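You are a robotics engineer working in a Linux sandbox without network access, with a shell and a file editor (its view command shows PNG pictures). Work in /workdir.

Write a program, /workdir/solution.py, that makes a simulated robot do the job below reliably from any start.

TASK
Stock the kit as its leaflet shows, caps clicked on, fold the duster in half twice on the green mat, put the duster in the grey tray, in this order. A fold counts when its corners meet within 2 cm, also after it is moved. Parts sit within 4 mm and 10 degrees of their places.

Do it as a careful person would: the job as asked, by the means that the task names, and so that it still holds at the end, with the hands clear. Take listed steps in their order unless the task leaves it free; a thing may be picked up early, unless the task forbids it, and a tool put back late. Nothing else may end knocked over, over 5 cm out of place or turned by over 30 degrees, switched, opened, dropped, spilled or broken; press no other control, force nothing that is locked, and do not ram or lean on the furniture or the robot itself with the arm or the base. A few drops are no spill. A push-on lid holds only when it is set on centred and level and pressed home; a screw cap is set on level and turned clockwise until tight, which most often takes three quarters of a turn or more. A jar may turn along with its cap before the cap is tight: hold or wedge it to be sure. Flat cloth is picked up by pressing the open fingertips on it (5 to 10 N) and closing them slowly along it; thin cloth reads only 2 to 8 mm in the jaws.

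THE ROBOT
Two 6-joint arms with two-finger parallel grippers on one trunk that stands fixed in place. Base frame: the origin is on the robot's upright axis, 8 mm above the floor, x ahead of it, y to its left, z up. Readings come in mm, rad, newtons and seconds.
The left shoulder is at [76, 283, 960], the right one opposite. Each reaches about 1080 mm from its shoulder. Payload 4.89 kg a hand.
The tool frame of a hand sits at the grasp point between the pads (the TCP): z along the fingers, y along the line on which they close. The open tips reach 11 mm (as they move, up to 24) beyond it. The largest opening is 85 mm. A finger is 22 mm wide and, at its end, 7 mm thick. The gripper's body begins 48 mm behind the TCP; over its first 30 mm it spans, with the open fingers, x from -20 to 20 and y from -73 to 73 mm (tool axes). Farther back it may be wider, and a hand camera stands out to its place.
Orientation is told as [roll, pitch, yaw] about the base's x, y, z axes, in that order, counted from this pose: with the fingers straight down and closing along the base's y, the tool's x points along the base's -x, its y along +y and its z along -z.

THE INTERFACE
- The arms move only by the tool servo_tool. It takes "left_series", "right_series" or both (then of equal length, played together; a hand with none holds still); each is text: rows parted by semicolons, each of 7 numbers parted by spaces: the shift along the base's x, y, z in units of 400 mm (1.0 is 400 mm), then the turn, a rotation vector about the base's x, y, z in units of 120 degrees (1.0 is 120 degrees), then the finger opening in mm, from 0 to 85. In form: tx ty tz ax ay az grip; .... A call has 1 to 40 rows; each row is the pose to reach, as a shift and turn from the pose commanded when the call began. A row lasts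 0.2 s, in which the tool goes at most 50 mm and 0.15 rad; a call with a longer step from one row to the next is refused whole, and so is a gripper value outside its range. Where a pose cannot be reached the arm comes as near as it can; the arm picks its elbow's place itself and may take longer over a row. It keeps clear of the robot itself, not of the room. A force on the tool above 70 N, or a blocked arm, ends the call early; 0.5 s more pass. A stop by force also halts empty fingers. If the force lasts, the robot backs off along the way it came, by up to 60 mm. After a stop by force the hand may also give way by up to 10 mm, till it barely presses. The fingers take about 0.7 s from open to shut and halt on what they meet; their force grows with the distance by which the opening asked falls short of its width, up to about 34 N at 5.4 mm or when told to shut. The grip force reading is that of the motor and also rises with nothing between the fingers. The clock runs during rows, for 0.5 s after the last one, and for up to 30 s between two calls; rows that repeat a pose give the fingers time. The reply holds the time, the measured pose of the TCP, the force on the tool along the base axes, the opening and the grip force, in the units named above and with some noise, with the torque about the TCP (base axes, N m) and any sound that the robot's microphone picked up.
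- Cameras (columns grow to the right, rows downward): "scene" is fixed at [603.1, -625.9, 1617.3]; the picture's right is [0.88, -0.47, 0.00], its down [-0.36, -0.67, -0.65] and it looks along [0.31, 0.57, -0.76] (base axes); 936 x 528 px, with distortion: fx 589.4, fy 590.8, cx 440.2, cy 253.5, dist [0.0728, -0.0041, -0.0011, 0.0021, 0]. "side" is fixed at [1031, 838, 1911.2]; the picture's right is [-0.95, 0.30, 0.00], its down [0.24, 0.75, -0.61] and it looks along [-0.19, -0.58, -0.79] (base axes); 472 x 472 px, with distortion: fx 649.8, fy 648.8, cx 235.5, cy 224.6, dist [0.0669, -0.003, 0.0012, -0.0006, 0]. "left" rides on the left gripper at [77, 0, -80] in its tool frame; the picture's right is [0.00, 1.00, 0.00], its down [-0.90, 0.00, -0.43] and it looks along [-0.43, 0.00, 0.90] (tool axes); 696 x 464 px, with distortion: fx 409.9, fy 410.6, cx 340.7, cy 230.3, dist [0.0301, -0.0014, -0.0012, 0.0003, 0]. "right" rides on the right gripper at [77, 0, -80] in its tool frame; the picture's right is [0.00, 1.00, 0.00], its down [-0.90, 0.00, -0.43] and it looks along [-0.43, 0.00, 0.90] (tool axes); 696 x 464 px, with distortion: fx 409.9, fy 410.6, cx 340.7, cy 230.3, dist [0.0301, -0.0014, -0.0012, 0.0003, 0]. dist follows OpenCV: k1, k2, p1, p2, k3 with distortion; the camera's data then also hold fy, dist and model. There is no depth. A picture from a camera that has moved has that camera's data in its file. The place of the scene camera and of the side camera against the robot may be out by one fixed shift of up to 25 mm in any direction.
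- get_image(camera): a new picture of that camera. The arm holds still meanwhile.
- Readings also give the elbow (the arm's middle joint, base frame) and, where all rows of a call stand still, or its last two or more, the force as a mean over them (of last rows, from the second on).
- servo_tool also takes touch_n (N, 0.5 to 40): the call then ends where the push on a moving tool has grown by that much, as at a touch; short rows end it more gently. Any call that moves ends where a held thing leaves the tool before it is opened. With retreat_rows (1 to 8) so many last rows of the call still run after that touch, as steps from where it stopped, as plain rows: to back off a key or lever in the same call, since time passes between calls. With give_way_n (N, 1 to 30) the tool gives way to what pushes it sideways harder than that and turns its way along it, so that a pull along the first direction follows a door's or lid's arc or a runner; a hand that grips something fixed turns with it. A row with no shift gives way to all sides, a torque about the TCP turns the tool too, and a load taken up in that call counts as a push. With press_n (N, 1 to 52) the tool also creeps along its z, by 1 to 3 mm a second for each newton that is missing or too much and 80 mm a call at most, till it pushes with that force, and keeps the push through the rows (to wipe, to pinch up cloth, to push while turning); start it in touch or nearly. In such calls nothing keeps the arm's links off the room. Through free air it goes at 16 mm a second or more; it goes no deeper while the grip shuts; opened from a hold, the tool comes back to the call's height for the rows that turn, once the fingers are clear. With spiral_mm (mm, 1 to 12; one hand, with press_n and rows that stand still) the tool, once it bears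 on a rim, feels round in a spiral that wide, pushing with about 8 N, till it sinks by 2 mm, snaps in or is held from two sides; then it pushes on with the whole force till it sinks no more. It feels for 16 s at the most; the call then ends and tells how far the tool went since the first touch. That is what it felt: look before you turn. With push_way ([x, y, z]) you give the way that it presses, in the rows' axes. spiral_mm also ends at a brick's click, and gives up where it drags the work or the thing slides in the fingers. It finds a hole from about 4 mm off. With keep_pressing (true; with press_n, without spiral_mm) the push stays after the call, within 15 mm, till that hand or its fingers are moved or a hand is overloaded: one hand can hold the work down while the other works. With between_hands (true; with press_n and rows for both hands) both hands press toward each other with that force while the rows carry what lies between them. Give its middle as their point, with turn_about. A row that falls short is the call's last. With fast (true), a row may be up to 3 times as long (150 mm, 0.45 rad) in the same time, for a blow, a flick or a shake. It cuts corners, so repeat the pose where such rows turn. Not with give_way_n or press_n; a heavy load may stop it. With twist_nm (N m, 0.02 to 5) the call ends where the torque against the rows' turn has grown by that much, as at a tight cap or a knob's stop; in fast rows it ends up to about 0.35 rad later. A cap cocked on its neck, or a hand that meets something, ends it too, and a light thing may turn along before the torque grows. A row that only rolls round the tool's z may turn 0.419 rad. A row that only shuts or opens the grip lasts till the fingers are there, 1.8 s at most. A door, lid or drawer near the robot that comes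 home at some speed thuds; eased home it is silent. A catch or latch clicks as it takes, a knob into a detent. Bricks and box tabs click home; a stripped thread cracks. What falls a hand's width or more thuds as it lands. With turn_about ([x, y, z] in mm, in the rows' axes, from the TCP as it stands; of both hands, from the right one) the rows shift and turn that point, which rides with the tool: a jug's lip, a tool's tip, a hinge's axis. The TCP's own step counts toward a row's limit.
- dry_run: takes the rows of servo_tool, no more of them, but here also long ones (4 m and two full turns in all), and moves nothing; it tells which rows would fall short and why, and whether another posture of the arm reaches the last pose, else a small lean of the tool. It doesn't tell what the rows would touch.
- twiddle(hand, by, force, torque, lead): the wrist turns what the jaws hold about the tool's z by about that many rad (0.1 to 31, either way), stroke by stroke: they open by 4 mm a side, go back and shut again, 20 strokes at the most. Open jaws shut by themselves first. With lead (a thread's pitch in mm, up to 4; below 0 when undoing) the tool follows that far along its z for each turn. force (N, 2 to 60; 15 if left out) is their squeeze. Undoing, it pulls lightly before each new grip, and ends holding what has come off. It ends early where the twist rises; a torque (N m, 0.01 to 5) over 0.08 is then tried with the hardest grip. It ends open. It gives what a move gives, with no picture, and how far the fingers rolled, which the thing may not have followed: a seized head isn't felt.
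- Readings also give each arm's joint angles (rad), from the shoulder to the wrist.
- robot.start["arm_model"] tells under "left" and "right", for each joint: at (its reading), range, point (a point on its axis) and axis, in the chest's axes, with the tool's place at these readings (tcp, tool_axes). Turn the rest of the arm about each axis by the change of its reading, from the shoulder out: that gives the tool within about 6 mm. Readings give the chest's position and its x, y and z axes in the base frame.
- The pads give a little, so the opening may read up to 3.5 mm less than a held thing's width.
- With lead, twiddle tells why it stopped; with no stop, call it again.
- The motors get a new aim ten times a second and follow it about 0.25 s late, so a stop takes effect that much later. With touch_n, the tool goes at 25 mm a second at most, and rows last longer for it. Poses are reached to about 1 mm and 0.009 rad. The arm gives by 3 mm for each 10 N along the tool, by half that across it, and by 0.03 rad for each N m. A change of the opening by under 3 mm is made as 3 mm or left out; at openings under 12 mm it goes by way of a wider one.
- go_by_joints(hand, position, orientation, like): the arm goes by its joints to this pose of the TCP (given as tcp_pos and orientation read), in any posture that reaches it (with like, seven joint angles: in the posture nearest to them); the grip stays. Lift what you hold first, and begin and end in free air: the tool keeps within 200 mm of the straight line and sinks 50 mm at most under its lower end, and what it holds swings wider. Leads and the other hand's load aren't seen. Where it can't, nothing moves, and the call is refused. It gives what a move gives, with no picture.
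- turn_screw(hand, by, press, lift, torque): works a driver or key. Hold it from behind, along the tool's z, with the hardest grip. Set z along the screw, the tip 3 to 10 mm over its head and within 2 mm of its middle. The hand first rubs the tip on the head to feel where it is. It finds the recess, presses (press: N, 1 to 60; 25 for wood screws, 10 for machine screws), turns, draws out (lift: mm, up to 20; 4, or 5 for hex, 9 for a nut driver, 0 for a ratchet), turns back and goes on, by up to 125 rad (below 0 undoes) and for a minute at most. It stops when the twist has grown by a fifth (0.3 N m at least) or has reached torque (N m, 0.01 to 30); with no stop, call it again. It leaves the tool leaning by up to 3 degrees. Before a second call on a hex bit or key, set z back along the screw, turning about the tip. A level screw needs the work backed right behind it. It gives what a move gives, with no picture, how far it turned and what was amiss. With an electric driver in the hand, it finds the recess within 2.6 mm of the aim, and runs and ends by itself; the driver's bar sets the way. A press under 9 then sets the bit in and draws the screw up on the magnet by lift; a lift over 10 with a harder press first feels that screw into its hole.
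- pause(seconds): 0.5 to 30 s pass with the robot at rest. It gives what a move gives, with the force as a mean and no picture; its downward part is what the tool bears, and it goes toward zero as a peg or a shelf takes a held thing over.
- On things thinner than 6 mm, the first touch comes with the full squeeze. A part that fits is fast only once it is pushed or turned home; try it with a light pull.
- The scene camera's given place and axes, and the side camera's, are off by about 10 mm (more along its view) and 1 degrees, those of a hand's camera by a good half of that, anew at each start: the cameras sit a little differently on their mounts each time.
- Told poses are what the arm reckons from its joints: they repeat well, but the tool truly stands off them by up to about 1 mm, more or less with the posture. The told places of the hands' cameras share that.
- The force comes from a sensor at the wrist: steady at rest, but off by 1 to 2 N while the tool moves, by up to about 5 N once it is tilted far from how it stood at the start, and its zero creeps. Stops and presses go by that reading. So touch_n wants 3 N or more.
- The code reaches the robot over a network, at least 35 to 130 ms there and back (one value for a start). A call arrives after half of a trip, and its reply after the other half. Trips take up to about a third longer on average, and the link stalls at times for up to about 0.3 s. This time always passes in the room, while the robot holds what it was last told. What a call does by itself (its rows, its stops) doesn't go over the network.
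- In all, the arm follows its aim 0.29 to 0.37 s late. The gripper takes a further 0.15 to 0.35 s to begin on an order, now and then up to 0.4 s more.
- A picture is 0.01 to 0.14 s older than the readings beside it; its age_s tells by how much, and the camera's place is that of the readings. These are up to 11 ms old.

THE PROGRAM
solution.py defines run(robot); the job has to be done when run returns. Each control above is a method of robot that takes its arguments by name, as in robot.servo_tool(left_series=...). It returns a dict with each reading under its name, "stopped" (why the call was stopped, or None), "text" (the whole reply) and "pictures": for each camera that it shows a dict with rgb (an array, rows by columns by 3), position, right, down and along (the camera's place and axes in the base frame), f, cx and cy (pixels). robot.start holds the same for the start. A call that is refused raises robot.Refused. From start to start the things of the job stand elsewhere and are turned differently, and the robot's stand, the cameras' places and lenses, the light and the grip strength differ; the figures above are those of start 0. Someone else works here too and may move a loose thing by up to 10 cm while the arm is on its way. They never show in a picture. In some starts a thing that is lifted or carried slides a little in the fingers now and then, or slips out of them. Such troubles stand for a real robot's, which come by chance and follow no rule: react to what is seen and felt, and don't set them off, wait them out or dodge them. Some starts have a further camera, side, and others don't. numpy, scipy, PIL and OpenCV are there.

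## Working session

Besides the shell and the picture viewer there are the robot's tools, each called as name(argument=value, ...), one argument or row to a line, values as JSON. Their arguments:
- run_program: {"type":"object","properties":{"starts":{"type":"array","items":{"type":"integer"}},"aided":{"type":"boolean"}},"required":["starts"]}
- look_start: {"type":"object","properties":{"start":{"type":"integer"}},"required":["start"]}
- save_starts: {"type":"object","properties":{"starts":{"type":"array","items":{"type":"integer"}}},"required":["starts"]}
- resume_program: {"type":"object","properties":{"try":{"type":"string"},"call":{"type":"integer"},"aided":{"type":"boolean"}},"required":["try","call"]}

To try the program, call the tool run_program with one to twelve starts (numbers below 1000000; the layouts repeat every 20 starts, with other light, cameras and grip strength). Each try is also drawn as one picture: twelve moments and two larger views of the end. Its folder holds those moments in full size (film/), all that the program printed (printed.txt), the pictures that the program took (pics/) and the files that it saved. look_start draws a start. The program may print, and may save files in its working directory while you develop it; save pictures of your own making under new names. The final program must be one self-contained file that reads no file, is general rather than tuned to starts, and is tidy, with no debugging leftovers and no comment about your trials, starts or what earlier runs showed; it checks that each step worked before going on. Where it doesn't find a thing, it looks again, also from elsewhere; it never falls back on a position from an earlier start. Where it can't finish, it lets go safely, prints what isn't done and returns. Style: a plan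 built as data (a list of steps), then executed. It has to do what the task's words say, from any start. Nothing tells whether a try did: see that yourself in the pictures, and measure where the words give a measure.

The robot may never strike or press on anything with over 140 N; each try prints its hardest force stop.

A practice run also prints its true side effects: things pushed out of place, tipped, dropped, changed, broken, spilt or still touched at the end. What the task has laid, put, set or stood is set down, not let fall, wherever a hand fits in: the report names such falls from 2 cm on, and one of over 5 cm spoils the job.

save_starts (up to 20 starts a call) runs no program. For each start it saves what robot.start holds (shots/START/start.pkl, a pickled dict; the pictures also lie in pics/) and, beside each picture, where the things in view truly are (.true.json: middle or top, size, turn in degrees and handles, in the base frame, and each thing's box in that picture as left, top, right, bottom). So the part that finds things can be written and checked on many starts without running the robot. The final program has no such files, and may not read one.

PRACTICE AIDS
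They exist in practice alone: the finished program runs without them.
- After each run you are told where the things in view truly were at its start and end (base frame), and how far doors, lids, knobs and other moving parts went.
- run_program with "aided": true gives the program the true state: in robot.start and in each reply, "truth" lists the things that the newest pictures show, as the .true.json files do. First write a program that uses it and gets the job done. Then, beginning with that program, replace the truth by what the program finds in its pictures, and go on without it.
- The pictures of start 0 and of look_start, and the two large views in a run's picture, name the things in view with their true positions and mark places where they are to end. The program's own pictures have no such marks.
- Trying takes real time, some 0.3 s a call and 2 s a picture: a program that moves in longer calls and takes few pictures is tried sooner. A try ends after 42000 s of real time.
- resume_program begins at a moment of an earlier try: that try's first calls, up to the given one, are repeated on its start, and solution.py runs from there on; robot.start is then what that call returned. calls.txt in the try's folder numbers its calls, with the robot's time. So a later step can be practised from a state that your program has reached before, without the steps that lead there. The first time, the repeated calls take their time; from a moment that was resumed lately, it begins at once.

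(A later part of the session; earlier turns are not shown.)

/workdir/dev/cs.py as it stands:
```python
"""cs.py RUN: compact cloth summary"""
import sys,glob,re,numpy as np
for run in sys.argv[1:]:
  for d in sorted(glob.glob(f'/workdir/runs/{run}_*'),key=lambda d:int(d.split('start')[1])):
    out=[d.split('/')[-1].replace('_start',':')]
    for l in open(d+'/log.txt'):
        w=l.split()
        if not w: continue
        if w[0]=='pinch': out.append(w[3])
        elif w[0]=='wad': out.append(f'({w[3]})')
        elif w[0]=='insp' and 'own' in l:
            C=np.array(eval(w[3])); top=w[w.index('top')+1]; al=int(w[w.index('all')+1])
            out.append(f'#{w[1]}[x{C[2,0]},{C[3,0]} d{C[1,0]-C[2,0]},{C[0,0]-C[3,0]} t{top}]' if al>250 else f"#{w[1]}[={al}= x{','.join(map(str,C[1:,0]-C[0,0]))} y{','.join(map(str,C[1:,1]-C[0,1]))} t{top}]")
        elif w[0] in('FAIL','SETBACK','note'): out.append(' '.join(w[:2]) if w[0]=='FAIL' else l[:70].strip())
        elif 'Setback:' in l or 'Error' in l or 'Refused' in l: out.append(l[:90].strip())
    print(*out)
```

run_program(
  starts=[5,13,18,2,10],
  aided=true,
)

```text
start 5: the program ran to its end; ended at 326 s after 164 calls; force stops 0; side effects: none; picture: runs/038_start5/film.png
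truly, at the start (base frame, mm): contact cleaner bottle middle [393.0, 719.0, 774.0], turned 56.0 degrees; screen cleaner bottle middle [656.0, 662.0, 774.0], turned -172.0 degrees; swab tube middle [569.0, 651.0, 774.0], turned 145.0 degrees; soft brush middle [552.0, 573.0, 792.0], turned -75.0 degrees; brass brush middle [610.0, 588.0, 792.0], turned -75.0 degrees; contact pen middle [668.0, 604.0, 789.0], turned -75.0 degrees; bottle cap middle [373.0, 446.0, 743.0], turned 172.0 degrees; bottle cap middle [611.0, 733.0, 743.0], turned 28.0 degrees; bottle cap middle [478.0, 615.0, 743.0], turned -98.0 degrees; pen cap middle [445.0, 561.0, 743.0], turned 56.0 degrees; duster middle [699.0, 55.0, 736.0], its own corners [[478.0, 130.0, 736.0], [616.0, -167.0, 735.0], [915.0, -14.0, 735.0], [786.0, 258.0, 735.0]], 97% lying open; green mat top [690.0, 63.0, 734.0], turned -76.0 degrees; grey tray top [542.0, 397.0, 738.0], turned -76.0 degrees; brush holder middle [610.0, 588.0, 748.0], turned -75.0 degrees; cleaning kit middle [574.0, 405.0, 754.0], turned -76.0 degrees; small microphone middle [357.0, 779.0, 749.0], turned -79.0 degrees
truly, at the end (base frame, mm): contact cleaner bottle middle [393.0, 719.0, 774.0], turned 56.0 degrees; screen cleaner bottle middle [656.0, 662.0, 774.0], turned -172.0 degrees; swab tube middle [569.0, 651.0, 774.0], turned 145.0 degrees; soft brush middle [552.0, 573.0, 792.0], turned -75.0 degrees; brass brush middle [610.0, 588.0, 792.0], turned -75.0 degrees; contact pen middle [668.0, 604.0, 789.0], turned -75.0 degrees; bottle cap middle [373.0, 446.0, 743.0], turned 172.0 degrees; bottle cap middle [611.0, 733.0, 743.0], turned 28.0 degrees; bottle cap middle [478.0, 615.0, 743.0], turned -98.0 degrees; pen cap middle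 [445.0, 561.0, 743.0], turned 56.0 degrees; duster middle [544.0, 372.0, 742.0], its own corners [[487.0, 277.0, 739.0], [491.0, 278.0, 746.0], [509.0, 270.0, 755.0], [504.0, 269.0, 750.0]], 27% lying open; green mat top [690.0, 63.0, 734.0], turned -76.0 degrees; grey tray top [542.0, 397.0, 738.0], turned -76.0 degrees; cleaning kit middle [574.0, 405.0, 754.0], turned -76.0 degrees; brush holder middle [610.0, 588.0, 748.0], turned -75.0 degrees; cleaning kit leaflet middle [850.0, 560.0, 867.0], turned -76.0 degrees

start 13: the program ran to its end; ended at 276 s after 128 calls; force stops 0; side effects: none; picture: runs/038_start13/film.png
truly, at the start (base frame, mm): contact cleaner bottle middle [957.0, 414.0, 766.0], turned 115.0 degrees; screen cleaner bottle middle [807.0, 367.0, 766.0], turned -23.0 degrees; swab tube middle [1098.0, 319.0, 766.0], turned -154.0 degrees; soft brush middle [945.0, 252.0, 784.0], turned -97.0 degrees; brass brush middle [1004.0, 245.0, 784.0], turned -97.0 degrees; contact pen middle [1064.0, 237.0, 781.0], turned -97.0 degrees; bottle cap middle [914.0, 328.0, 735.0], turned 20.0 degrees; bottle cap middle [781.0, 437.0, 735.0], turned 105.0 degrees; bottle cap middle [789.0, 284.0, 735.0], turned -23.0 degrees; pen cap middle [1016.0, 309.0, 735.0], turned -173.0 degrees; duster middle [845.0, -266.0, 728.0], its own corners [[677.0, -105.0, 728.0], [675.0, -432.0, 727.0], [1011.0, -421.0, 728.0], [1010.0, -119.0, 727.0]], 97% lying open; green mat top [846.0, -266.0, 727.0], turned -100.0 degrees; grey tray top [846.0, 100.0, 730.0], turned -100.0 degrees; small microphone middle [831.0, 525.0, 741.0], turned -103.0 degrees; spare battery pack middle [837.0, 645.0, 769.0], turned -100.0 degrees
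truly, at the end (base frame, mm): contact cleaner bottle middle [957.0, 414.0, 766.0], turned 115.0 degrees; screen cleaner bottle middle [807.0, 367.0, 766.0], turned -23.0 degrees; swab tube middle [1098.0, 319.0, 766.0], turned -154.0 degrees; soft brush middle [945.0, 252.0, 784.0], turned -97.0 degrees; brass brush middle [1004.0, 245.0, 784.0], turned -97.0 degrees; contact pen middle [1064.0, 237.0, 781.0], turned -97.0 degrees; bottle cap middle [914.0, 328.0, 735.0], turned 20.0 degrees; bottle cap middle [781.0, 437.0, 735.0], turned 105.0 degrees; bottle cap middle [789.0, 284.0, 735.0], turned -23.0 degrees; pen cap middle [1016.0, 309.0, 735.0], turned -173.0 degrees; duster middle [834.0, 87.0, 734.0], its own corners [[746.0, 19.0, 731.0], [749.0, 13.0, 736.0], [752.0, 13.0, 735.0], [749.0, 15.0, 732.0]], 26% lying open; green mat top [846.0, -266.0, 727.0], turned -100.0 degrees; grey tray top [846.0, 100.0, 730.0], turned -100.0 degrees; cleaning kit middle [877.0, 94.0, 746.0], turned -100.0 degrees; brush holder middle [1004.0, 245.0, 740.0], turned -97.0 degrees; cleaning kit leaflet middle [1221.0, 108.0, 859.0], turned -101.0 degrees

start 18: the program ran to its end; ended at 246 s after 119 calls; force stops 0; side effects: none; picture: runs/038_start18/film.png
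truly, at the start (base frame, mm): contact cleaner bottle middle [480.0, 579.0, 784.0], turned 156.0 degrees; screen cleaner bottle middle [450.0, 515.0, 784.0], turned 2.0 degrees; swab tube middle [609.0, 621.0, 784.0], turned -115.0 degrees; soft brush middle [535.0, 520.0, 802.0], turned -93.0 degrees; brass brush middle [595.0, 517.0, 802.0], turned -93.0 degrees; contact pen middle [655.0, 514.0, 799.0], turned -93.0 degrees; bottle cap middle [356.0, 443.0, 753.0], turned 29.0 degrees; bottle cap middle [484.0, 643.0, 753.0], turned -59.0 degrees; bottle cap middle [719.0, 586.0, 753.0], turned 130.0 degrees; pen cap middle [746.0, 483.0, 753.0], turned 56.0 degrees; duster middle [649.0, -11.0, 746.0], its own corners [[436.0, 83.0, 746.0], [546.0, -225.0, 745.0], [858.0, -100.0, 745.0], [755.0, 183.0, 745.0]], 96% lying open; green mat top [645.0, -25.0, 744.0], turned -81.0 degrees; grey tray top [522.0, 319.0, 748.0], turned -81.0 degrees; brush holder middle [595.0, 517.0, 758.0], turned -93.0 degrees; small microphone middle [475.0, 732.0, 759.0], turned -79.0 degrees; small microphone middle [586.0, 751.0, 759.0], turned -77.0 degrees
truly, at the end (base frame, mm): contact cleaner bottle middle [480.0, 579.0, 784.0], turned 156.0 degrees; screen cleaner bottle middle [450.0, 515.0, 784.0], turned 2.0 degrees; swab tube middle [609.0, 621.0, 784.0], turned -115.0 degrees; soft brush middle [535.0, 520.0, 802.0], turned -93.0 degrees; brass brush middle [595.0, 517.0, 802.0], turned -93.0 degrees; contact pen middle [655.0, 514.0, 799.0], turned -93.0 degrees; bottle cap middle [356.0, 443.0, 753.0], turned 29.0 degrees; bottle cap middle [484.0, 643.0, 753.0], turned -59.0 degrees; bottle cap middle [719.0, 586.0, 753.0], turned 130.0 degrees; pen cap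 middle [746.0, 483.0, 753.0], turned 56.0 degrees; duster middle [510.0, 297.0, 753.0], its own corners [[444.0, 218.0, 749.0], [441.0, 214.0, 754.0], [443.0, 209.0, 752.0], [432.0, 212.0, 749.0]], 26% lying open; green mat top [645.0, -25.0, 744.0], turned -81.0 degrees; grey tray top [522.0, 319.0, 748.0], turned -81.0 degrees; cleaning kit middle [553.0, 325.0, 764.0], turned -81.0 degrees; brush holder middle [595.0, 517.0, 758.0], turned -93.0 degrees; small microphone middle [475.0, 732.0, 759.0], turned -79.0 degrees

start 2: the program ran to its end; ended at 264 s after 128 calls; force stops 0; side effects: none; picture: runs/038_start2/film.png
truly, at the start (base frame, mm): contact cleaner bottle middle [813.0, 485.0, 782.0], turned -166.0 degrees; screen cleaner bottle middle [927.0, 416.0, 782.0], turned 39.0 degrees; swab tube middle [887.0, 474.0, 782.0], turned 114.0 degrees; soft brush middle [786.0, 331.0, 800.0], turned -92.0 degrees; brass brush middle [846.0, 329.0, 800.0], turned -92.0 degrees; contact pen middle [906.0, 327.0, 797.0], turned -92.0 degrees; bottle cap middle [672.0, 409.0, 751.0], turned -81.0 degrees; bottle cap middle [752.0, 422.0, 751.0], turned -167.0 degrees; bottle cap middle [617.0, 511.0, 751.0], turned 50.0 degrees; pen cap middle [598.0, 316.0, 751.0], turned -172.0 degrees; duster middle [728.0, -177.0, 744.0], its own corners [[548.0, -30.0, 744.0], [573.0, -356.0, 743.0], [906.0, -318.0, 743.0], [881.0, -18.0, 743.0]], 96% lying open; green mat top [728.0, -202.0, 742.0], turned -94.0 degrees; grey tray top [687.0, 162.0, 746.0], turned -94.0 degrees; small microphone middle [624.0, 582.0, 757.0], turned -97.0 degrees; small microphone middle [736.0, 574.0, 757.0], turned -92.0 degrees; spare battery pack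 middle [616.0, 702.0, 785.0], turned -94.0 degrees
truly, at the end (base frame, mm): contact cleaner bottle middle [813.0, 485.0, 782.0], turned -166.0 degrees; screen cleaner bottle middle [927.0, 416.0, 782.0], turned 39.0 degrees; swab tube middle [887.0, 474.0, 782.0], turned 114.0 degrees; soft brush middle [786.0, 331.0, 800.0], turned -92.0 degrees; brass brush middle [846.0, 329.0, 800.0], turned -92.0 degrees; contact pen middle [906.0, 327.0, 797.0], turned -92.0 degrees; bottle cap middle [672.0, 409.0, 751.0], turned -81.0 degrees; bottle cap middle [752.0, 422.0, 751.0], turned -167.0 degrees; bottle cap middle [617.0, 511.0, 751.0], turned 50.0 degrees; pen cap middle [598.0, 316.0, 751.0], turned -172.0 degrees; duster middle [678.0, 148.0, 750.0], its own corners [[597.0, 74.0, 747.0], [601.0, 66.0, 752.0], [604.0, 66.0, 750.0], [603.0, 70.0, 748.0]], 26% lying open; green mat top [728.0, -202.0, 742.0], turned -94.0 degrees; grey tray top [687.0, 162.0, 746.0], turned -94.0 degrees; cleaning kit middle [719.0, 159.0, 762.0], turned -94.0 degrees; small microphone middle [624.0, 582.0, 757.0], turned -97.0 degrees; spare battery pack middle [616.0, 702.0, 785.0], turned -94.0 degrees

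start 10: the program ran to its end; ended at 269 s after 125 calls; force stops 0; side effects: none; picture: runs/038_start10/film.png
truly, at the start (base frame, mm): contact cleaner bottle middle [713.0, 219.0, 785.0], turned 66.0 degrees; screen cleaner bottle middle [917.0, 216.0, 785.0], turned -80.0 degrees; swab tube middle [872.0, 149.0, 785.0], turned -129.0 degrees; soft brush middle [765.0, 110.0, 803.0], turned -106.0 degrees; brass brush middle [823.0, 93.0, 803.0], turned -106.0 degrees; contact pen middle [880.0, 76.0, 800.0], turned -106.0 degrees; bottle cap middle [650.0, 214.0, 754.0], turned 172.0 degrees; bottle cap middle [638.0, 115.0, 754.0], turned -44.0 degrees; bottle cap middle [586.0, 118.0, 754.0], turned -67.0 degrees; pen cap middle [565.0, -3.0, 754.0], turned 73.0 degrees; duster middle [700.0, -451.0, 747.0], its own corners [[545.0, -277.0, 747.0], [518.0, -603.0, 746.0], [853.0, -618.0, 746.0], [876.0, -317.0, 746.0]], 96% lying open; green mat top [695.0, -442.0, 745.0], turned -102.0 degrees; grey tray top [708.0, -77.0, 749.0], turned -102.0 degrees; cleaning kit middle [739.0, -84.0, 765.0], turned -102.0 degrees; small microphone middle [708.0, 348.0, 760.0], turned -105.0 degrees; brush holder middle [823.0, 93.0, 759.0], turned -106.0 degrees
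truly, at the end (base frame, mm): contact cleaner bottle middle [713.0, 219.0, 785.0], turned 66.0 degrees; screen cleaner bottle middle [917.0, 216.0, 785.0], turned -80.0 degrees; swab tube middle [872.0, 149.0, 785.0], turned -129.0 degrees; soft brush middle [765.0, 110.0, 803.0], turned -106.0 degrees; brass brush middle [823.0, 93.0, 803.0], turned -106.0 degrees; contact pen middle [880.0, 76.0, 800.0], turned -106.0 degrees; bottle cap middle [650.0, 214.0, 754.0], turned 172.0 degrees; bottle cap middle [638.0, 115.0, 754.0], turned -44.0 degrees; bottle cap middle [586.0, 118.0, 754.0], turned -67.0 degrees; pen cap middle [565.0, -3.0, 754.0], turned 73.0 degrees; duster middle [691.0, -100.0, 753.0], its own corners [[599.0, -154.0, 750.0], [605.0, -159.0, 755.0], [601.0, -169.0, 753.0], [592.0, -161.0, 750.0]], 27% lying open; green mat top [695.0, -442.0, 745.0], turned -102.0 degrees; grey tray top [708.0, -77.0, 749.0], turned -102.0 degrees; cleaning kit middle [739.0, -84.0, 765.0], turned -102.0 degrees; brush holder middle [823.0, 93.0, 759.0], turned -106.0 degrees; cleaning kit leaflet middle [1099.0, -158.0, 878.0], turned -102.0 degrees
```

```bash
cd /workdir/dev; python3 cs.py 038
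```

```text
038:2 3.5 2.9 #64[x-202,-192 d4,-4 t17] note p 10.0 4.4 4.8 #95[=16= x4,7,6 y-14,-14,-8 t17] (7.3) (6.4) (6.8) 5.9 4.0 #128[=11= x5,8,7 y-8,-8,-4 t21]
038:5 2.4 2.7 #64[x-203,-196 d-1,-1 t14] note p 9.25 2.7 note p 8.0 note p 8.75 note p 9.125 note p 9.25 note p 10.75 3.6 4.1 #136[=29= x3,11,12 y-14,-26,-23 t30] 3.6 (20.7) 4.1 #164[=28= x4,20,15 y0,-12,-12 t35]
038:10 3.3 2.7 #64[x-202,-202 d-1,3 t13] note p 9.5 2.7 (6.9) (7.5) 2.4 #101[=18= x6,-1,-11 y-8,-9,-7 t27] 2.4 3.6 #125[=15= x7,5,-5 y-3,-14,-8 t21]
038:13 2.8 3.1 #64[x-204,-201 d3,2 t14] note p 11.5 3.8 4.9 #95[=13= x3,5,3 y-12,-13,-9 t19] (6.6) (7.3) (6.6) 5.6 3.8 #128[=9= x4,6,3 y-6,-5,-4 t23]
038:18 2.6 2.6 #64[x-199,-198 d-1,-2 t23] note p 11.5 3.3 5.3 #95[=16= x0,0,-12 y-13,-15,-7 t27] 4.3 2.6 #119[=13= x-3,-2,-13 y-3,-9,-4 t29]
```

```bash
cd /workdir && wc -l src/* dev/* | tail -80 && cat src/70_cloth.py
```

```text
    96 src/00_head.py
   176 src/10_arm.py
   134 src/20_vision.py
   102 src/30_kit.py
   155 src/40_parts.py
   197 src/50_plan.py
   314 src/60_bench.py
   271 src/70_cloth.py
     2 dev/b.sh
     9 dev/c1.py
    28 dev/c2.py
    17 dev/c3.py
    13 dev/c4.py
    18 dev/c_common.py
     9 dev/calls.py
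     7 dev/crop.py
    16 dev/cs.py
    17 dev/e1.py
    34 dev/e2.py
    35 dev/e3.py
    30 dev/e4.py
     8 dev/ed.py
    37 dev/geo.py
    10 dev/grab.py
     4 dev/last.sh
   158 dev/lib0.py
    17 dev/mont.py
    11 dev/pics.py
    52 dev/replay.py
    12 dev/s1.py
    18 dev/s2.py
    30 dev/s3.py
    12 dev/s4.py
    18 dev/s5.py
    14 dev/s6.py
     3 dev/show.sh
    16 dev/slips.py
     7 dev/st.py
    20 dev/state.py
    33 dev/t1.py
    21 dev/t10.py
    27 dev/t11.py
    17 dev/t12.py
    17 dev/t13.py
     9 dev/t14.py
    12 dev/t15.py
    19 dev/t16.py
    17 dev/t17.py
    16 dev/t18.py
    16 dev/t19.py
     9 dev/t2.py
     5 dev/t20.py
    18 dev/t3.py
     9 dev/t4.py
    10 dev/t5.py
    28 dev/t6.py
    42 dev/t7.py
    32 dev/t8.py
    13 dev/t9.py
    56 dev/tail_common.py
    20 dev/tr.py
    22 dev/truth.py
    11 dev/zoom.py
  2606 total
# -------------------------------------------------------------------------------- the duster

LEAN_AWAY = 0.38
MAT_MARGIN = 10
LANE = -10
MAT_GUESSES = [(60, -360), (60, -620), (-150, -360), (300, -420)]
CLOTH_IN_JAWS, WAD_IN_JAWS = 0.8, 6


def patch_corners(shots, frame, colour):
    """The near left, near right, far right and far left corner of the largest patch of a colour."""
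    span = np.arange(-360, 360, 1.5)
    grid = lattice(span, span, [3])
    views = np.array([shot.at(shot.mask(colour), frame(grid)) for shot in shots])
    inside = ((views > 0.5).any(0) & ~(views < 0.5).any(0)).reshape(len(span), -1)
    inside = opened(inside, 1)
    _, labels, stats, _ = cv2.connectedComponentsWithStats(cv2.dilate(np.uint8(inside), disc(8)))
    if stats[1:, 4].max(initial=0) < 4000:
        raise Setback(f"nothing {colour} is to be seen")
    points = grid[(inside & (labels == 1 + stats[1:, 4].argmax())).ravel()] * LEVEL
    angle = (cv2.minAreaRect(np.float32(points[:, :2]))[2] + 45) % 90 - 45
    diagonals = toward(np.radians(angle + np.array([135, 225, 315, 45])))
    return frame(points[np.argmax(points @ diagonals.T, 0)])


def sides(corners):
    """The lengths of the near, right, far and left side."""
    return norm(corners - np.roll(corners, -1, 0), axis=1)


def centred(corners):
    """The frame in the middle of four corners, with x from the near side to the far one."""
    ahead, leftward = np.array([[-1, -1, 1, 1], [1, -1, -1, 1]]) @ corners
    return Pose(corners.mean(0), turn(Z * bearing(ahead + np.cross(leftward, Z))))


def corner_near(shot, guess, outward, sideways):
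    """The duster's corner close to a guess, given the ways out across its two edges."""
    span, ways = np.arange(-45, 46), np.array([outward, sideways])
    grid = lattice(span, span)
    pink = shot.at(shot.mask("pink"), guess + grid @ ways + 3 * Z) > 0.5
    corner = grid[opened(pink.reshape(len(span), -1), 1).ravel()].max(0, initial=span[0])
    if np.abs(corner).max() > 36:
        raise Setback("the duster's corner is not where it should be")
    return guess + corner @ ways


def edge_near(shot, guess, outward):
    """The point of the duster's edge that is next to a guess."""
    steps = np.arange(-30, 30, 0.25)
    band = lattice(steps, np.arange(-24, 25, 3)) @ [outward, np.cross(Z, outward)]
    pink = shot.at(shot.mask("pink"), guess + band + 2 * Z).reshape(len(steps), -1) > 0.5
    offset = np.median([steps[line].max(initial=steps[0]) for line in pink.T])
    if abs(offset) > 24:
        raise Setback("the duster's edge is not where it should be")
    return guess + outward * offset


def overlap_gap(shot, edge, inward):
    """How far the upper layer's edge, a step from shade to light, lies in from the lower one's."""
    steps = np.arange(1, 40, 0.25)
    band = lattice(steps, np.arange(-24, 24, 0.5)) @ [inward, np.cross(Z, inward)]
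    grey = cv2.blur(shot.at(shot.rgb.mean(2), edge + band + 2 * Z).reshape(len(steps), -1), (21, 5))
    return np.median(steps[6:-3][np.argmax(grey[9:] - grey[3:-6], 0)])


def tool_at(hand, tips, opening, hinge=None):
    """The tool's pose for a pose of the fingertips."""
    return within_reach(hand, tips + -tips.axis * tip_reach(opening), tips.p, hinge)


def course(frame, *offsets):
    """Copies of a frame, shifted by (ahead, up) offsets."""
    return [frame + frame.R @ [ahead, 0, up] for ahead, up in offsets]


class Duster:
    """The mat and the duster as last seen, and both hands' work on it."""

    def __init__(self, rig, kit):
        self.rig, self.mat = rig, kit
        self.corners = self.size = self.mat_size = None
        self.grips = {}

    def overview(self, frame, offsets, distance):
        """Pictures from above some points along a frame's x."""
        shots = []
        for target in frame(np.outer(offsets, X)):
            side = bearing(frame.R @ X) - bearing(target - SHOULDER["right"])
            self.rig.opening["right"] = OPEN
            self.rig.go("right", self.rig.view_pose("right", target, distance, 0.1, side))
            shots.append(self.rig.look("right"))
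        return shots

    def find(self):
        """Finds the mat and the duster that lies open on it."""
        self.rig.park("left")
        for frame in [self.mat + self.mat.R @ [x, y, 0] for x, y in MAT_GUESSES]:
            with suppress(Setback):
                for _ in range(3):
                    shots = self.overview(frame, (-125, 115), 450)
                    mat, aim = patch_corners(shots, frame, "green"), frame.p
                    frame = centred(mat)
                    if norm(frame.p - aim) < 25:
                        self.corners = patch_corners(shots, frame, "pink")
                        self.mat, self.mat_size = frame, sides(mat).mean()
                        self.size = sides(self.corners).mean()
                        return
        raise Setback("the duster is not to be seen on the mat")

    def inspect(self, frame):
        self.rig.park("left")
        self.corners = patch_corners(self.overview(frame, (-70, 70), 380), frame, "pink")

    def move(self, ways, step=45):
        """Takes the fingertips of one or both hands through their lists of poses."""
        rig = self.rig
        paths = {hand: [tool_at(hand, tips, rig.opening[hand]) for tips in ways[hand]] for hand in ways}
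        stopped = rig.follow(paths, step)
        if stopped or max(norm(rig.pose(hand).p - paths[hand][-1].p) for hand in ways) > 15:
            raise Setback(f"a hand was held up: {rig.reply['stopped']}")

    def look_from(self, hand, tips):
        self.move({hand: [tips]})
        return self.rig.look(hand)

    def rub(self, hand, openings, drift, force):
        """Sets the fingertips on the cloth and goes through the openings, drifting meanwhile."""
        self.rig.shift(hand, -25 * Z, touch_n=4)
        done = np.cumsum([0, *np.maximum(np.abs(np.diff(openings)), 1)])
        rows = [(drift * share, 0 * Z, gap)
                for share, gap in np.pad([done / done[-1], openings], [(0,), (2,)], "edge").T]
        if self.rig.send({hand: rows}, press_n=force, push_way=[0, 0, -1]):
            self.rig.press(hand, force, 3)

    def pinch(self, hand, tips, drift=0 * Z):
        """Pinches up cloth from the present opening; gives the fingertips' pose that holds it."""
        rig, opening = self.rig, self.rig.opening[hand]
        for force in (7, 9, 10):
            self.move({hand: [tips + 16 * Z]})
            self.rub(hand, [*np.arange(opening, 11, -4), 0], drift, force)
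            for _ in range(3):
                if rig.width(hand) > WAD_IN_JAWS:
                    rig.send({hand: [(Z * up, 0 * Z, gap) for up, gap in ((10, 0), (10, 0), (10, 15))]})
                    self.rub(hand, [15, 0], 0 * Z, force)
            if rig.width(hand) > CLOTH_IN_JAWS:
                return tips + drift
            rig.shift(hand, 25 * Z)
            rig.grip(hand, opening)
        raise Setback(f"the {hand} hand gets no hold of the duster")

    def couple(self, left, right):
        """Ties both hands to the frame midway between their tips, with y toward the left hand."""
        frame = Pose((left.p + right.p) / 2, turn(Z * (bearing(left.p - right.p) - np.pi / 2)))
        self.grips = {"left": frame.inverse @ left + Y, "right": frame.inverse @ right + -Y}
        return frame

    def carry(self, frames, step):
        self.move({hand: [frame @ grip for frame in frames] for hand, grip in self.grips.items()}, step)
        if min(map(self.rig.width, HANDS)) < CLOTH_IN_JAWS:
            raise Setback("the duster has slipped out")

    def leave(self, frame, opening):
        """Opens both hands, then lifts and parts them."""
        self.rig.opening = dict.fromkeys(HANDS, opening)
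        self.move({hand: [frame @ grip] * 3 + [frame @ (grip + 70 * Z), frame @ (grip + [0, 50 * SIDE[hand], 150])]
                   for hand, grip in self.grips.items()}, 30)

    def fold_once(self):
        """Lifts the duster by its near corners and lays it down folded, its open side near."""
        rig, tips, scale = self.rig, {}, self.size / 322
        leftward = unit(self.corners[0] - self.corners[1])
        ahead = np.cross(leftward, Z)
        for hand, corner in zip(HANDS, self.corners):
            rig.opening[hand], outward = 40, SIDE[hand] * leftward
            inset = Pose(28 * ahead - 12 * outward, turn(Z * bearing(-outward)) @ DOWN)
            corner = corner_near(self.look_from(hand, inset + corner + 80 * Z), corner, -ahead, outward)
            tips[hand] = self.pinch(hand, inset + corner)
        border = self.mat_size / 2 - MAT_MARGIN
        edge = self.mat + self.mat.R @ [-border, border - self.size / 2, 0]
        self.carry([self.couple(**tips) + 70 * Z, *course(edge, *scale * np.array([(80, 245), (60, 308)]))], 30)
        self.carry(course(edge, (-40, 308 * scale)), 10)
        rig.pause(2)
        self.carry(course(edge, *scale * np.array([(16, 295), (48, 278), (68, 250), (158, 141), (115, 112), (66, 68)])), 20)
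        ahead, leftward, _ = edge.R.T
        below = [corner_near(rig.look(hand), edge(self.grips[hand].p + 12 * SIDE[hand] * Y), -ahead,
                             SIDE[hand] * leftward) for hand in HANDS]
        edge = Pose(np.mean(below, 0), turn(Z * (bearing(below[0] - below[1]) - np.pi / 2)))
        self.carry(course(edge, (P1 + 2, 46), (P1 - 10, 26), (P1 - 9, 15), (P1, 8)), 8)
        for hand in HANDS:
            self.rub(hand, [0, *range(12, 45, 4)], 5 * SIDE[hand] * leftward - 22 * ahead, 4)
        self.leave(*course(edge, (P1 - 22, 6)), 44)
        self.inspect(edge + ahead * self.size / 4)

    def take_open_side(self, middle, axes):
        """Pinches both layers at the middle of the open side, where the lower one has to stick out."""
        rig, (ahead, leftward, _) = self.rig, axes.T
        leant = tool_at("left", Pose(middle, turn(-leftward * 0.2) @ axes @ DOWN), 36, leftward).R
        for wanted in (10, 10, 11, 11, 12, 12):
            rig.opening["left"] = 36
            shot = self.look_from("left", Pose(middle + 40 * ahead + 60 * Z, turn(leftward * 0.15) @ axes @ DOWN))
            middle = edge_near(shot, middle, -ahead)
            gap = overlap_gap(shot, middle, ahead)
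            if not -1.5 < gap - wanted < 5:
                self.move({"left": [Pose(middle + (gap + 16) * ahead + 20 * Z, leant)]})
                self.rub("left", [36] * 5, (wanted + 1 - gap) * ahead, 4)
            else:
                tips = self.pinch("left", Pose(middle + max(gap - 1, 9) * ahead, leant))
                shot = self.look_from("left", tips + 25 * Z)
                if shot.at(shot.mask("pink"), middle + 6 * ahead) < 0.5:
                    return tips.p
                self.move({"left": [tips + 10 * Z]})
                self.rub("left", [0, *range(12, 41, 4)], 0 * Z, 4)
            rig.shift("left", 25 * Z)
        raise Setback("the left hand gets no hold of both layers")

    def take_middle(self):
        """Pinches both layers of the once folded duster half way along its two long sides."""
        rig, strip = self.rig, centred(self.corners)
        (ahead, leftward, _), upright = strip.R.T, strip.R @ DOWN
        near, far = self.corners.reshape(2, 2, 3).mean(1)
        rig.park("right")
        near = self.take_open_side(near, strip.R)
        left = Pose(near, tool_at("left", Pose(near, turn(-leftward * LEAN_AWAY) @ upright), 36, leftward).R)
        self.move({"left": [left + 7 * Z]})
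        rig.opening["right"] = 36
        shot = self.look_from("right", Pose(far + 40 * ahead + 70 * Z, upright))
        return self.couple(left, self.pinch("right", Pose(edge_near(shot, far, ahead) - 9 * ahead, upright)))

    def fold_again(self, kit):
        """Lifts the duster by its middle, so that it hangs double, and draws it taut toward the tray."""
        spine, hang = self.take_middle(), self.size / 2 - 12
        lane = np.clip(self.mat.inverse(kit.p)[0] + LANE, self.size / 4 - self.mat_size / 2 + MAT_MARGIN, 0)
        end = self.mat @ Pose(np.array([lane, self.mat_size / 2 - 25, 0]), turn(Z * np.pi / 2))
        start = end + end.R @ X * -(hang + 75)
        self.carry([spine + 50 * Z], 12)
        self.rig.look("left")
        self.carry([frame + Z * (hang + 20) for frame in (spine, start)], 12)
        self.rig.pause(1)
        slope = hang * np.array([(0, 1.1), (0.2, 1), (0.42, 0.83), (0.8, 0.42), (1.03, 0.2)])
        self.carry([*course(start, *slope), *course(end, (-20, 24), (0, 12))], 10)
        self.leave(*course(end, (6, 12)), 30)
        self.inspect(Pose(end(X * -self.size / 5), self.mat.R))

    def take_spine(self):
        """Sweeps the spine of the twice folded duster up into both hands."""
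        rig, tips, square = self.rig, {}, centred(self.corners)
        (ahead, leftward, _), upright = square.R.T, square.R @ DOWN
        rig.park("right")
        for hand, corner, depth in zip(HANDS, self.corners[[0, 3]], (16, 22)):
            rig.opening[hand], outward = 32, -SIDE[hand] * ahead
            inset = Pose(-4 * leftward, turn(-ahead * 0.12) @ upright)
            shot = self.look_from(hand, inset + corner + 25 * ahead + 80 * Z)
            corner = corner_near(shot, corner, leftward, outward)
            grip = self.pinch(hand, inset + edge_near(shot, corner - depth * outward, leftward), -16 * leftward).p
            tips[hand] = Pose(grip, turn(-leftward * LEAN_AWAY * (hand == "left")) @ upright)
            self.move({hand: [tips[hand] + 8 * Z]})
        return self.couple(**tips)

    def stow(self, kit):
        """Draws the folded duster by its spine over the tray's rim and lays it down inside."""
        spine = self.take_spine()
        lane = kit @ Pose(np.array([LANE, 0, TRAY_FLOOR]), turn(Z * np.pi / 2))
        self.carry([*course(spine, (15, 25)), *course(lane, (-130, 55), (-50, 55), (25, 30), (48, 14))], 12)
        self.leave(*course(lane, (56, 14)), 30)
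        self.inspect(kit)


P1, P2, P3 = 47, 0, 10
```

```bash
cd /workdir && cat src/00_head.py src/10_arm.py
```

```text
"""Stocks the cleaning kit, folds the duster twice on the mat and lays it in the tray.

Lengths are in mm, angles in rad and forces in N. The kit's frame has its origin on the table
under the middle of the tray, x toward the row of sockets, y along that row and z up.
"""
from collections import Counter
from contextlib import suppress
from dataclasses import dataclass
from itertools import permutations, product

import cv2
import numpy as np
from scipy.optimize import least_squares
from scipy.spatial.transform import Rotation


class Setback(Exception):
    """A step did not turn out as meant."""


# ---------------------------------------------------------------------------------- geometry

X, Y, Z = np.eye(3)
LEVEL = X + Y
DOWN = np.diag([-1.0, 1.0, -1.0])
norm = np.linalg.norm


def unit(vector):
    return vector / np.maximum(norm(vector, axis=-1, keepdims=True), 1e-9)


def turn(rotation_vector):
    return Rotation.from_rotvec(rotation_vector).as_matrix()


def turn_between(start, end):
    return Rotation.from_matrix(end @ start.T).as_rotvec()


def swing(start, end):
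    """The shortest rotation vector that takes one direction to another."""
    axis = np.cross(start, end)
    return unit(axis) * np.arctan2(norm(axis), start @ end)


def bearing(vector):
    return np.arctan2(vector[..., 1], vector[..., 0])


def toward(angle):
    return np.stack([np.cos(angle), np.sin(angle), np.zeros_like(angle)], -1)


def lattice(*ranges):
    return np.stack(np.meshgrid(*ranges, indexing="ij"), -1).reshape(-1, len(ranges)).astype(float)


def lathe(profile, sides=32):
    """Points on a body of revolution about z, from (height, radius) pairs."""
    ring = toward(np.linspace(0, 2 * np.pi, sides, endpoint=False))
    return np.vstack([ring * radius + Z * height for height, radius in profile])


@dataclass(frozen=True, eq=False)
class Pose:
    """A place p and axes R; calling it carries points from its frame into the outer one."""
    p: np.ndarray
    R: np.ndarray

    def __call__(self, points):
        return np.asarray(points, float) @ self.R.T + self.p

    def __matmul__(self, other):
        return Pose(self(other.p), self.R @ other.R)

    def __add__(self, shift):
        return Pose(self.p + shift, self.R)

    @property
    def inverse(self):
        return Pose(-self.p @ self.R, self.R.T)

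    @property
    def axis(self):
        return self.R[..., 2]

    def turned(self, rotation_vector, pivot):
        rotation = turn(rotation_vector)
        return Pose(pivot + rotation @ (self.p - pivot), rotation @ self.R)

    def nudged(self, change):
        """Shifted (mm) and turned (mrad) in its own axes."""
        return self @ Pose(change[:3], turn(change[3:] / 1000))


# -------------------------------------------------------------------------------------- arms

HANDS = ("left", "right")
SIDE = {"left": 1, "right": -1}
SHOULDER = {hand: np.array([60.0, 420.0 * SIDE[hand], 960.0]) for hand in HANDS}
MIN_STRETCH, MAX_STRETCH = 200, 806
MAX_ROLL = 2.8
OPEN = 85


def tip_reach(opening):
    """How far the fingertips stand beyond the TCP."""
    return 24.5 - 57.15 * (1 - np.sqrt(1 - (opening / 114.3 - 0.1) ** 2))


def wrist(hand, pose):
    """The three wrist joints, the arm's stretch and the last joint's roll at tool poses."""
    last = pose.p - 242 * pose.axis
    offset = (last - SHOULDER[hand]) * LEVEL
    heading = bearing(offset) + SIDE[hand] * np.arcsin(127 / np.maximum(norm(offset, axis=-1), 127))
    across = toward(heading + np.pi / 2)
    back = unit(np.cross(across, pose.axis))
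    middle = last + 100 * back
    first = middle + SIDE[hand] * 127 * across
    roll = np.arctan2(np.sum(pose.R[..., 1] * back, -1), np.sum(pose.R[..., 0] * back, -1))
    arm = first - SHOULDER[hand]
    stretch = norm(arm, axis=-1) * (np.sum(arm * toward(heading), -1) > 100)
    return np.stack([first, middle, last], -2), stretch, roll


def within_reach(hand, pose, pivot, hinge=None):
    """The pose, leant about the pivot as little as the arm's length calls for."""
    hinge = unit(np.cross(pivot - SHOULDER[hand], Z)) if hinge is None else hinge
    for lean in sorted(np.arange(-1, 1, 0.01), key=abs):
        leant = pose.turned(hinge * lean, pivot)
        if MIN_STRETCH < wrist(hand, leant)[1] < MAX_STRETCH:
            return leant
    raise Setback(f"the {hand} arm does not reach")


def attitude(hand, pose):
    """The tool's lean and yaw, the yaw counted so that the last joint stays in its range."""
    lean = swing(-Z, pose.axis)
    yaw = bearing(turn(-lean) @ -pose.R[:, 0])
    rough = bearing(pose.p - SHOULDER[hand]) + wrist(hand, pose)[2]
    return lean + Z * (yaw + 2 * np.pi * np.round((rough - yaw) / (2 * np.pi)))


def trace(paths, step):
    """Fills in each hand's list of poses with steps short enough for a row, the hands in time."""
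    knots = np.array([[[pose.p, attitude(hand, pose)] for pose in path]
                      for hand, path in paths.items()]).swapaxes(0, 1)
    track = [knots[0]]
    for here, there in zip(knots, knots[1:]):
        count = 1 + int((norm(there - here, axis=-1) / [step, 0.12]).max())
        track += list(np.linspace(here, there, count + 1)[1:])
    return {hand: [Pose(p, turn(angles * LEVEL) @ turn(angles * Z) @ DOWN) for p, angles in own]
            for hand, own in zip(paths, np.swapaxes(track, 0, 1))}


def in_range(hand, pose):
    """The pose, shifted toward or away from the shoulder as far as the arm's length calls for."""
    while wrist(hand, pose)[1] < MIN_STRETCH:
        pose += 3 * X
    while wrist(hand, pose)[1] > MAX_STRETCH + 8:
        pose += 3 * unit((SHOULDER[hand] - pose.p) * LEVEL)
    return pose


def finger_boxes(opening):
    """The fingers and their links as boxes, each a range of the tool's x, y and z."""
    tip = tip_reach(opening)
    return [((-wide, wide), (side * opening / 2, side * min(opening / 2 + thick, 73)),
             (tip - back, tip - front))
            for wide, thick, front, back in ((11, 7.5, 0, 6), (11, 13.5, 6, 40), (15, 32, 40, 55),
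                                             (18, 45, 55, 70), (20, 73, 70, 120))
            for side in (-1, 1)]


class Rig:
    """The robot, moved by absolute poses, with its newest readings."""

    def __init__(self, robot):
        self.robot = robot
        self.reply = robot.start
        self.clicked = False
        self.opening = dict.fromkeys(HANDS, OPEN)
        self.trim = {hand: np.zeros(6) for hand in HANDS}
        self.gain = {hand: np.ones(3) for hand in HANDS}
        self.mount = {hand: self.pose(hand).inverse @ Shot(robot.start["pictures"][hand]).pose
                      for hand in HANDS}

    def pose(self, hand):
        axes = Rotation.from_euler("xyz", self.reply[f"{hand}_orientation"]).as_matrix() @ DOWN
        return Pose(np.array(self.reply[f"{hand}_tcp_pos"], float), axes)

    def width(self, hand):
        return self.reply[f"{hand}_gripper_width"]

    def look(self, hand):
        self.pause(0.5)
        picture = self.robot.get_image(camera=hand)["pictures"][hand]
        shot = Shot(picture, self.trim[hand], self.gain[hand])
        for box in finger_boxes(self.width(hand))[:6]:
            shot.hidden |= shot.cover(self.pose(hand)(lattice(*box)))
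        return shot

    def pause(self, seconds):
        self.reply = self.robot.pause(seconds=seconds)

    def send(self, rows, **options):
        """Plays rows of (shift, turn, opening) for each hand; tells whether they were stopped."""
        series = {}
        for hand, steps in rows.items():
            numbers = [[*shift / 400, *spin / np.radians(120), gap] for shift, spin, gap in steps]
            series[f"{hand}_series"] = ";".join(" ".join(f"{n:.6f}" for n in row) for row in numbers)
            self.opening[hand] = steps[-1][2]
        self.reply = self.robot.servo_tool(**series, **options)
        heard = self.reply["text"].partition("heard")[2].partition("\n")[0]
        self.clicked |= "snap" in heard or "click" in heard
        return bool(self.reply["stopped"])

    def follow(self, paths, step=45, **options):
        """Takes the hands through their lists of poses; tells whether they were stopped."""
        tracks = trace({hand: [self.pose(hand), *path] for hand, path in paths.items()}, step)
        for first in range(0, min(map(len, tracks.values())) - 1, 40):
            rows = {hand: [(pose.p - track[first].p, turn_between(track[first].R, pose.R),
                            self.opening[hand]) for pose in track[first + 1:first + 41]]
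                    for hand, track in tracks.items()}
            if self.send(rows, **options):
                return True
        return False

    def go(self, hand, *path, step=45):
        """Moves one hand through free air."""
        if self.follow({hand: path}, step) or norm(self.pose(hand).p - path[-1].p) > 25:
            raise Setback(f"the {hand} hand was held up: {self.reply['stopped']}")

    def settle(self, hand, point, place):
        """Takes up what little a point of the tool is off its place."""
        for _ in range(3):
            if norm(place - self.pose(hand)(point)) > 0.5:
                self.shift(hand, place - self.pose(hand)(point))
        if norm(place - self.pose(hand)(point)) > 3:
            raise Setback(f"the {hand} hand falls short")

    def shift(self, hand, shift, step=45, **options):
        return self.follow({hand: [self.pose(hand) + shift]}, step, **options)

    def grip(self, hand, opening, rows=1, **options):
        return self.send({hand: [(0 * Z, 0 * Z, opening)] * rows}, **options)

    def press(self, hand, force, rows=6, **options):
        self.grip(hand, self.opening[hand], rows, press_n=force, push_way=[0, 0, -1], **options)

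    def relax(self, hand):
        """Gives way as far as the arm is sprung by a push."""
        force = np.array(self.reply[f"{hand}_ft_force"])
        if norm(force) > 5:
            self.shift(hand, force * [0.13, 0.13, 0.25])

    def park(self, hand):
        """Lifts the hand and draws it back to its own side."""
        now = self.pose(hand)
        rest = SHOULDER[hand] + [400, 130 * SIDE[hand], 100]
        risen = Pose(now.p * LEVEL + Z * max(now.p[2], rest[2] - 80), now.R)
        self.go(hand, in_range(hand, risen), Pose(rest, DOWN))

    def view_pose(self, hand, target, distance, tilt, side=0.0, roll=0.0):
        """The tool pose from which the camera has the target in the part clear of the fingers."""
        sight = turn(Z * (bearing(target - SHOULDER[hand]) + side)) @ turn(-Y * tilt)
        axes = sight @ np.column_stack([Y, X, -Z]) @ turn(Z * roll) @ turn(-X * 0.2)
        camera = Pose(target + distance * sight[:, 2], axes)
        return within_reach(hand, camera @ self.mount[hand].inverse, target)
```

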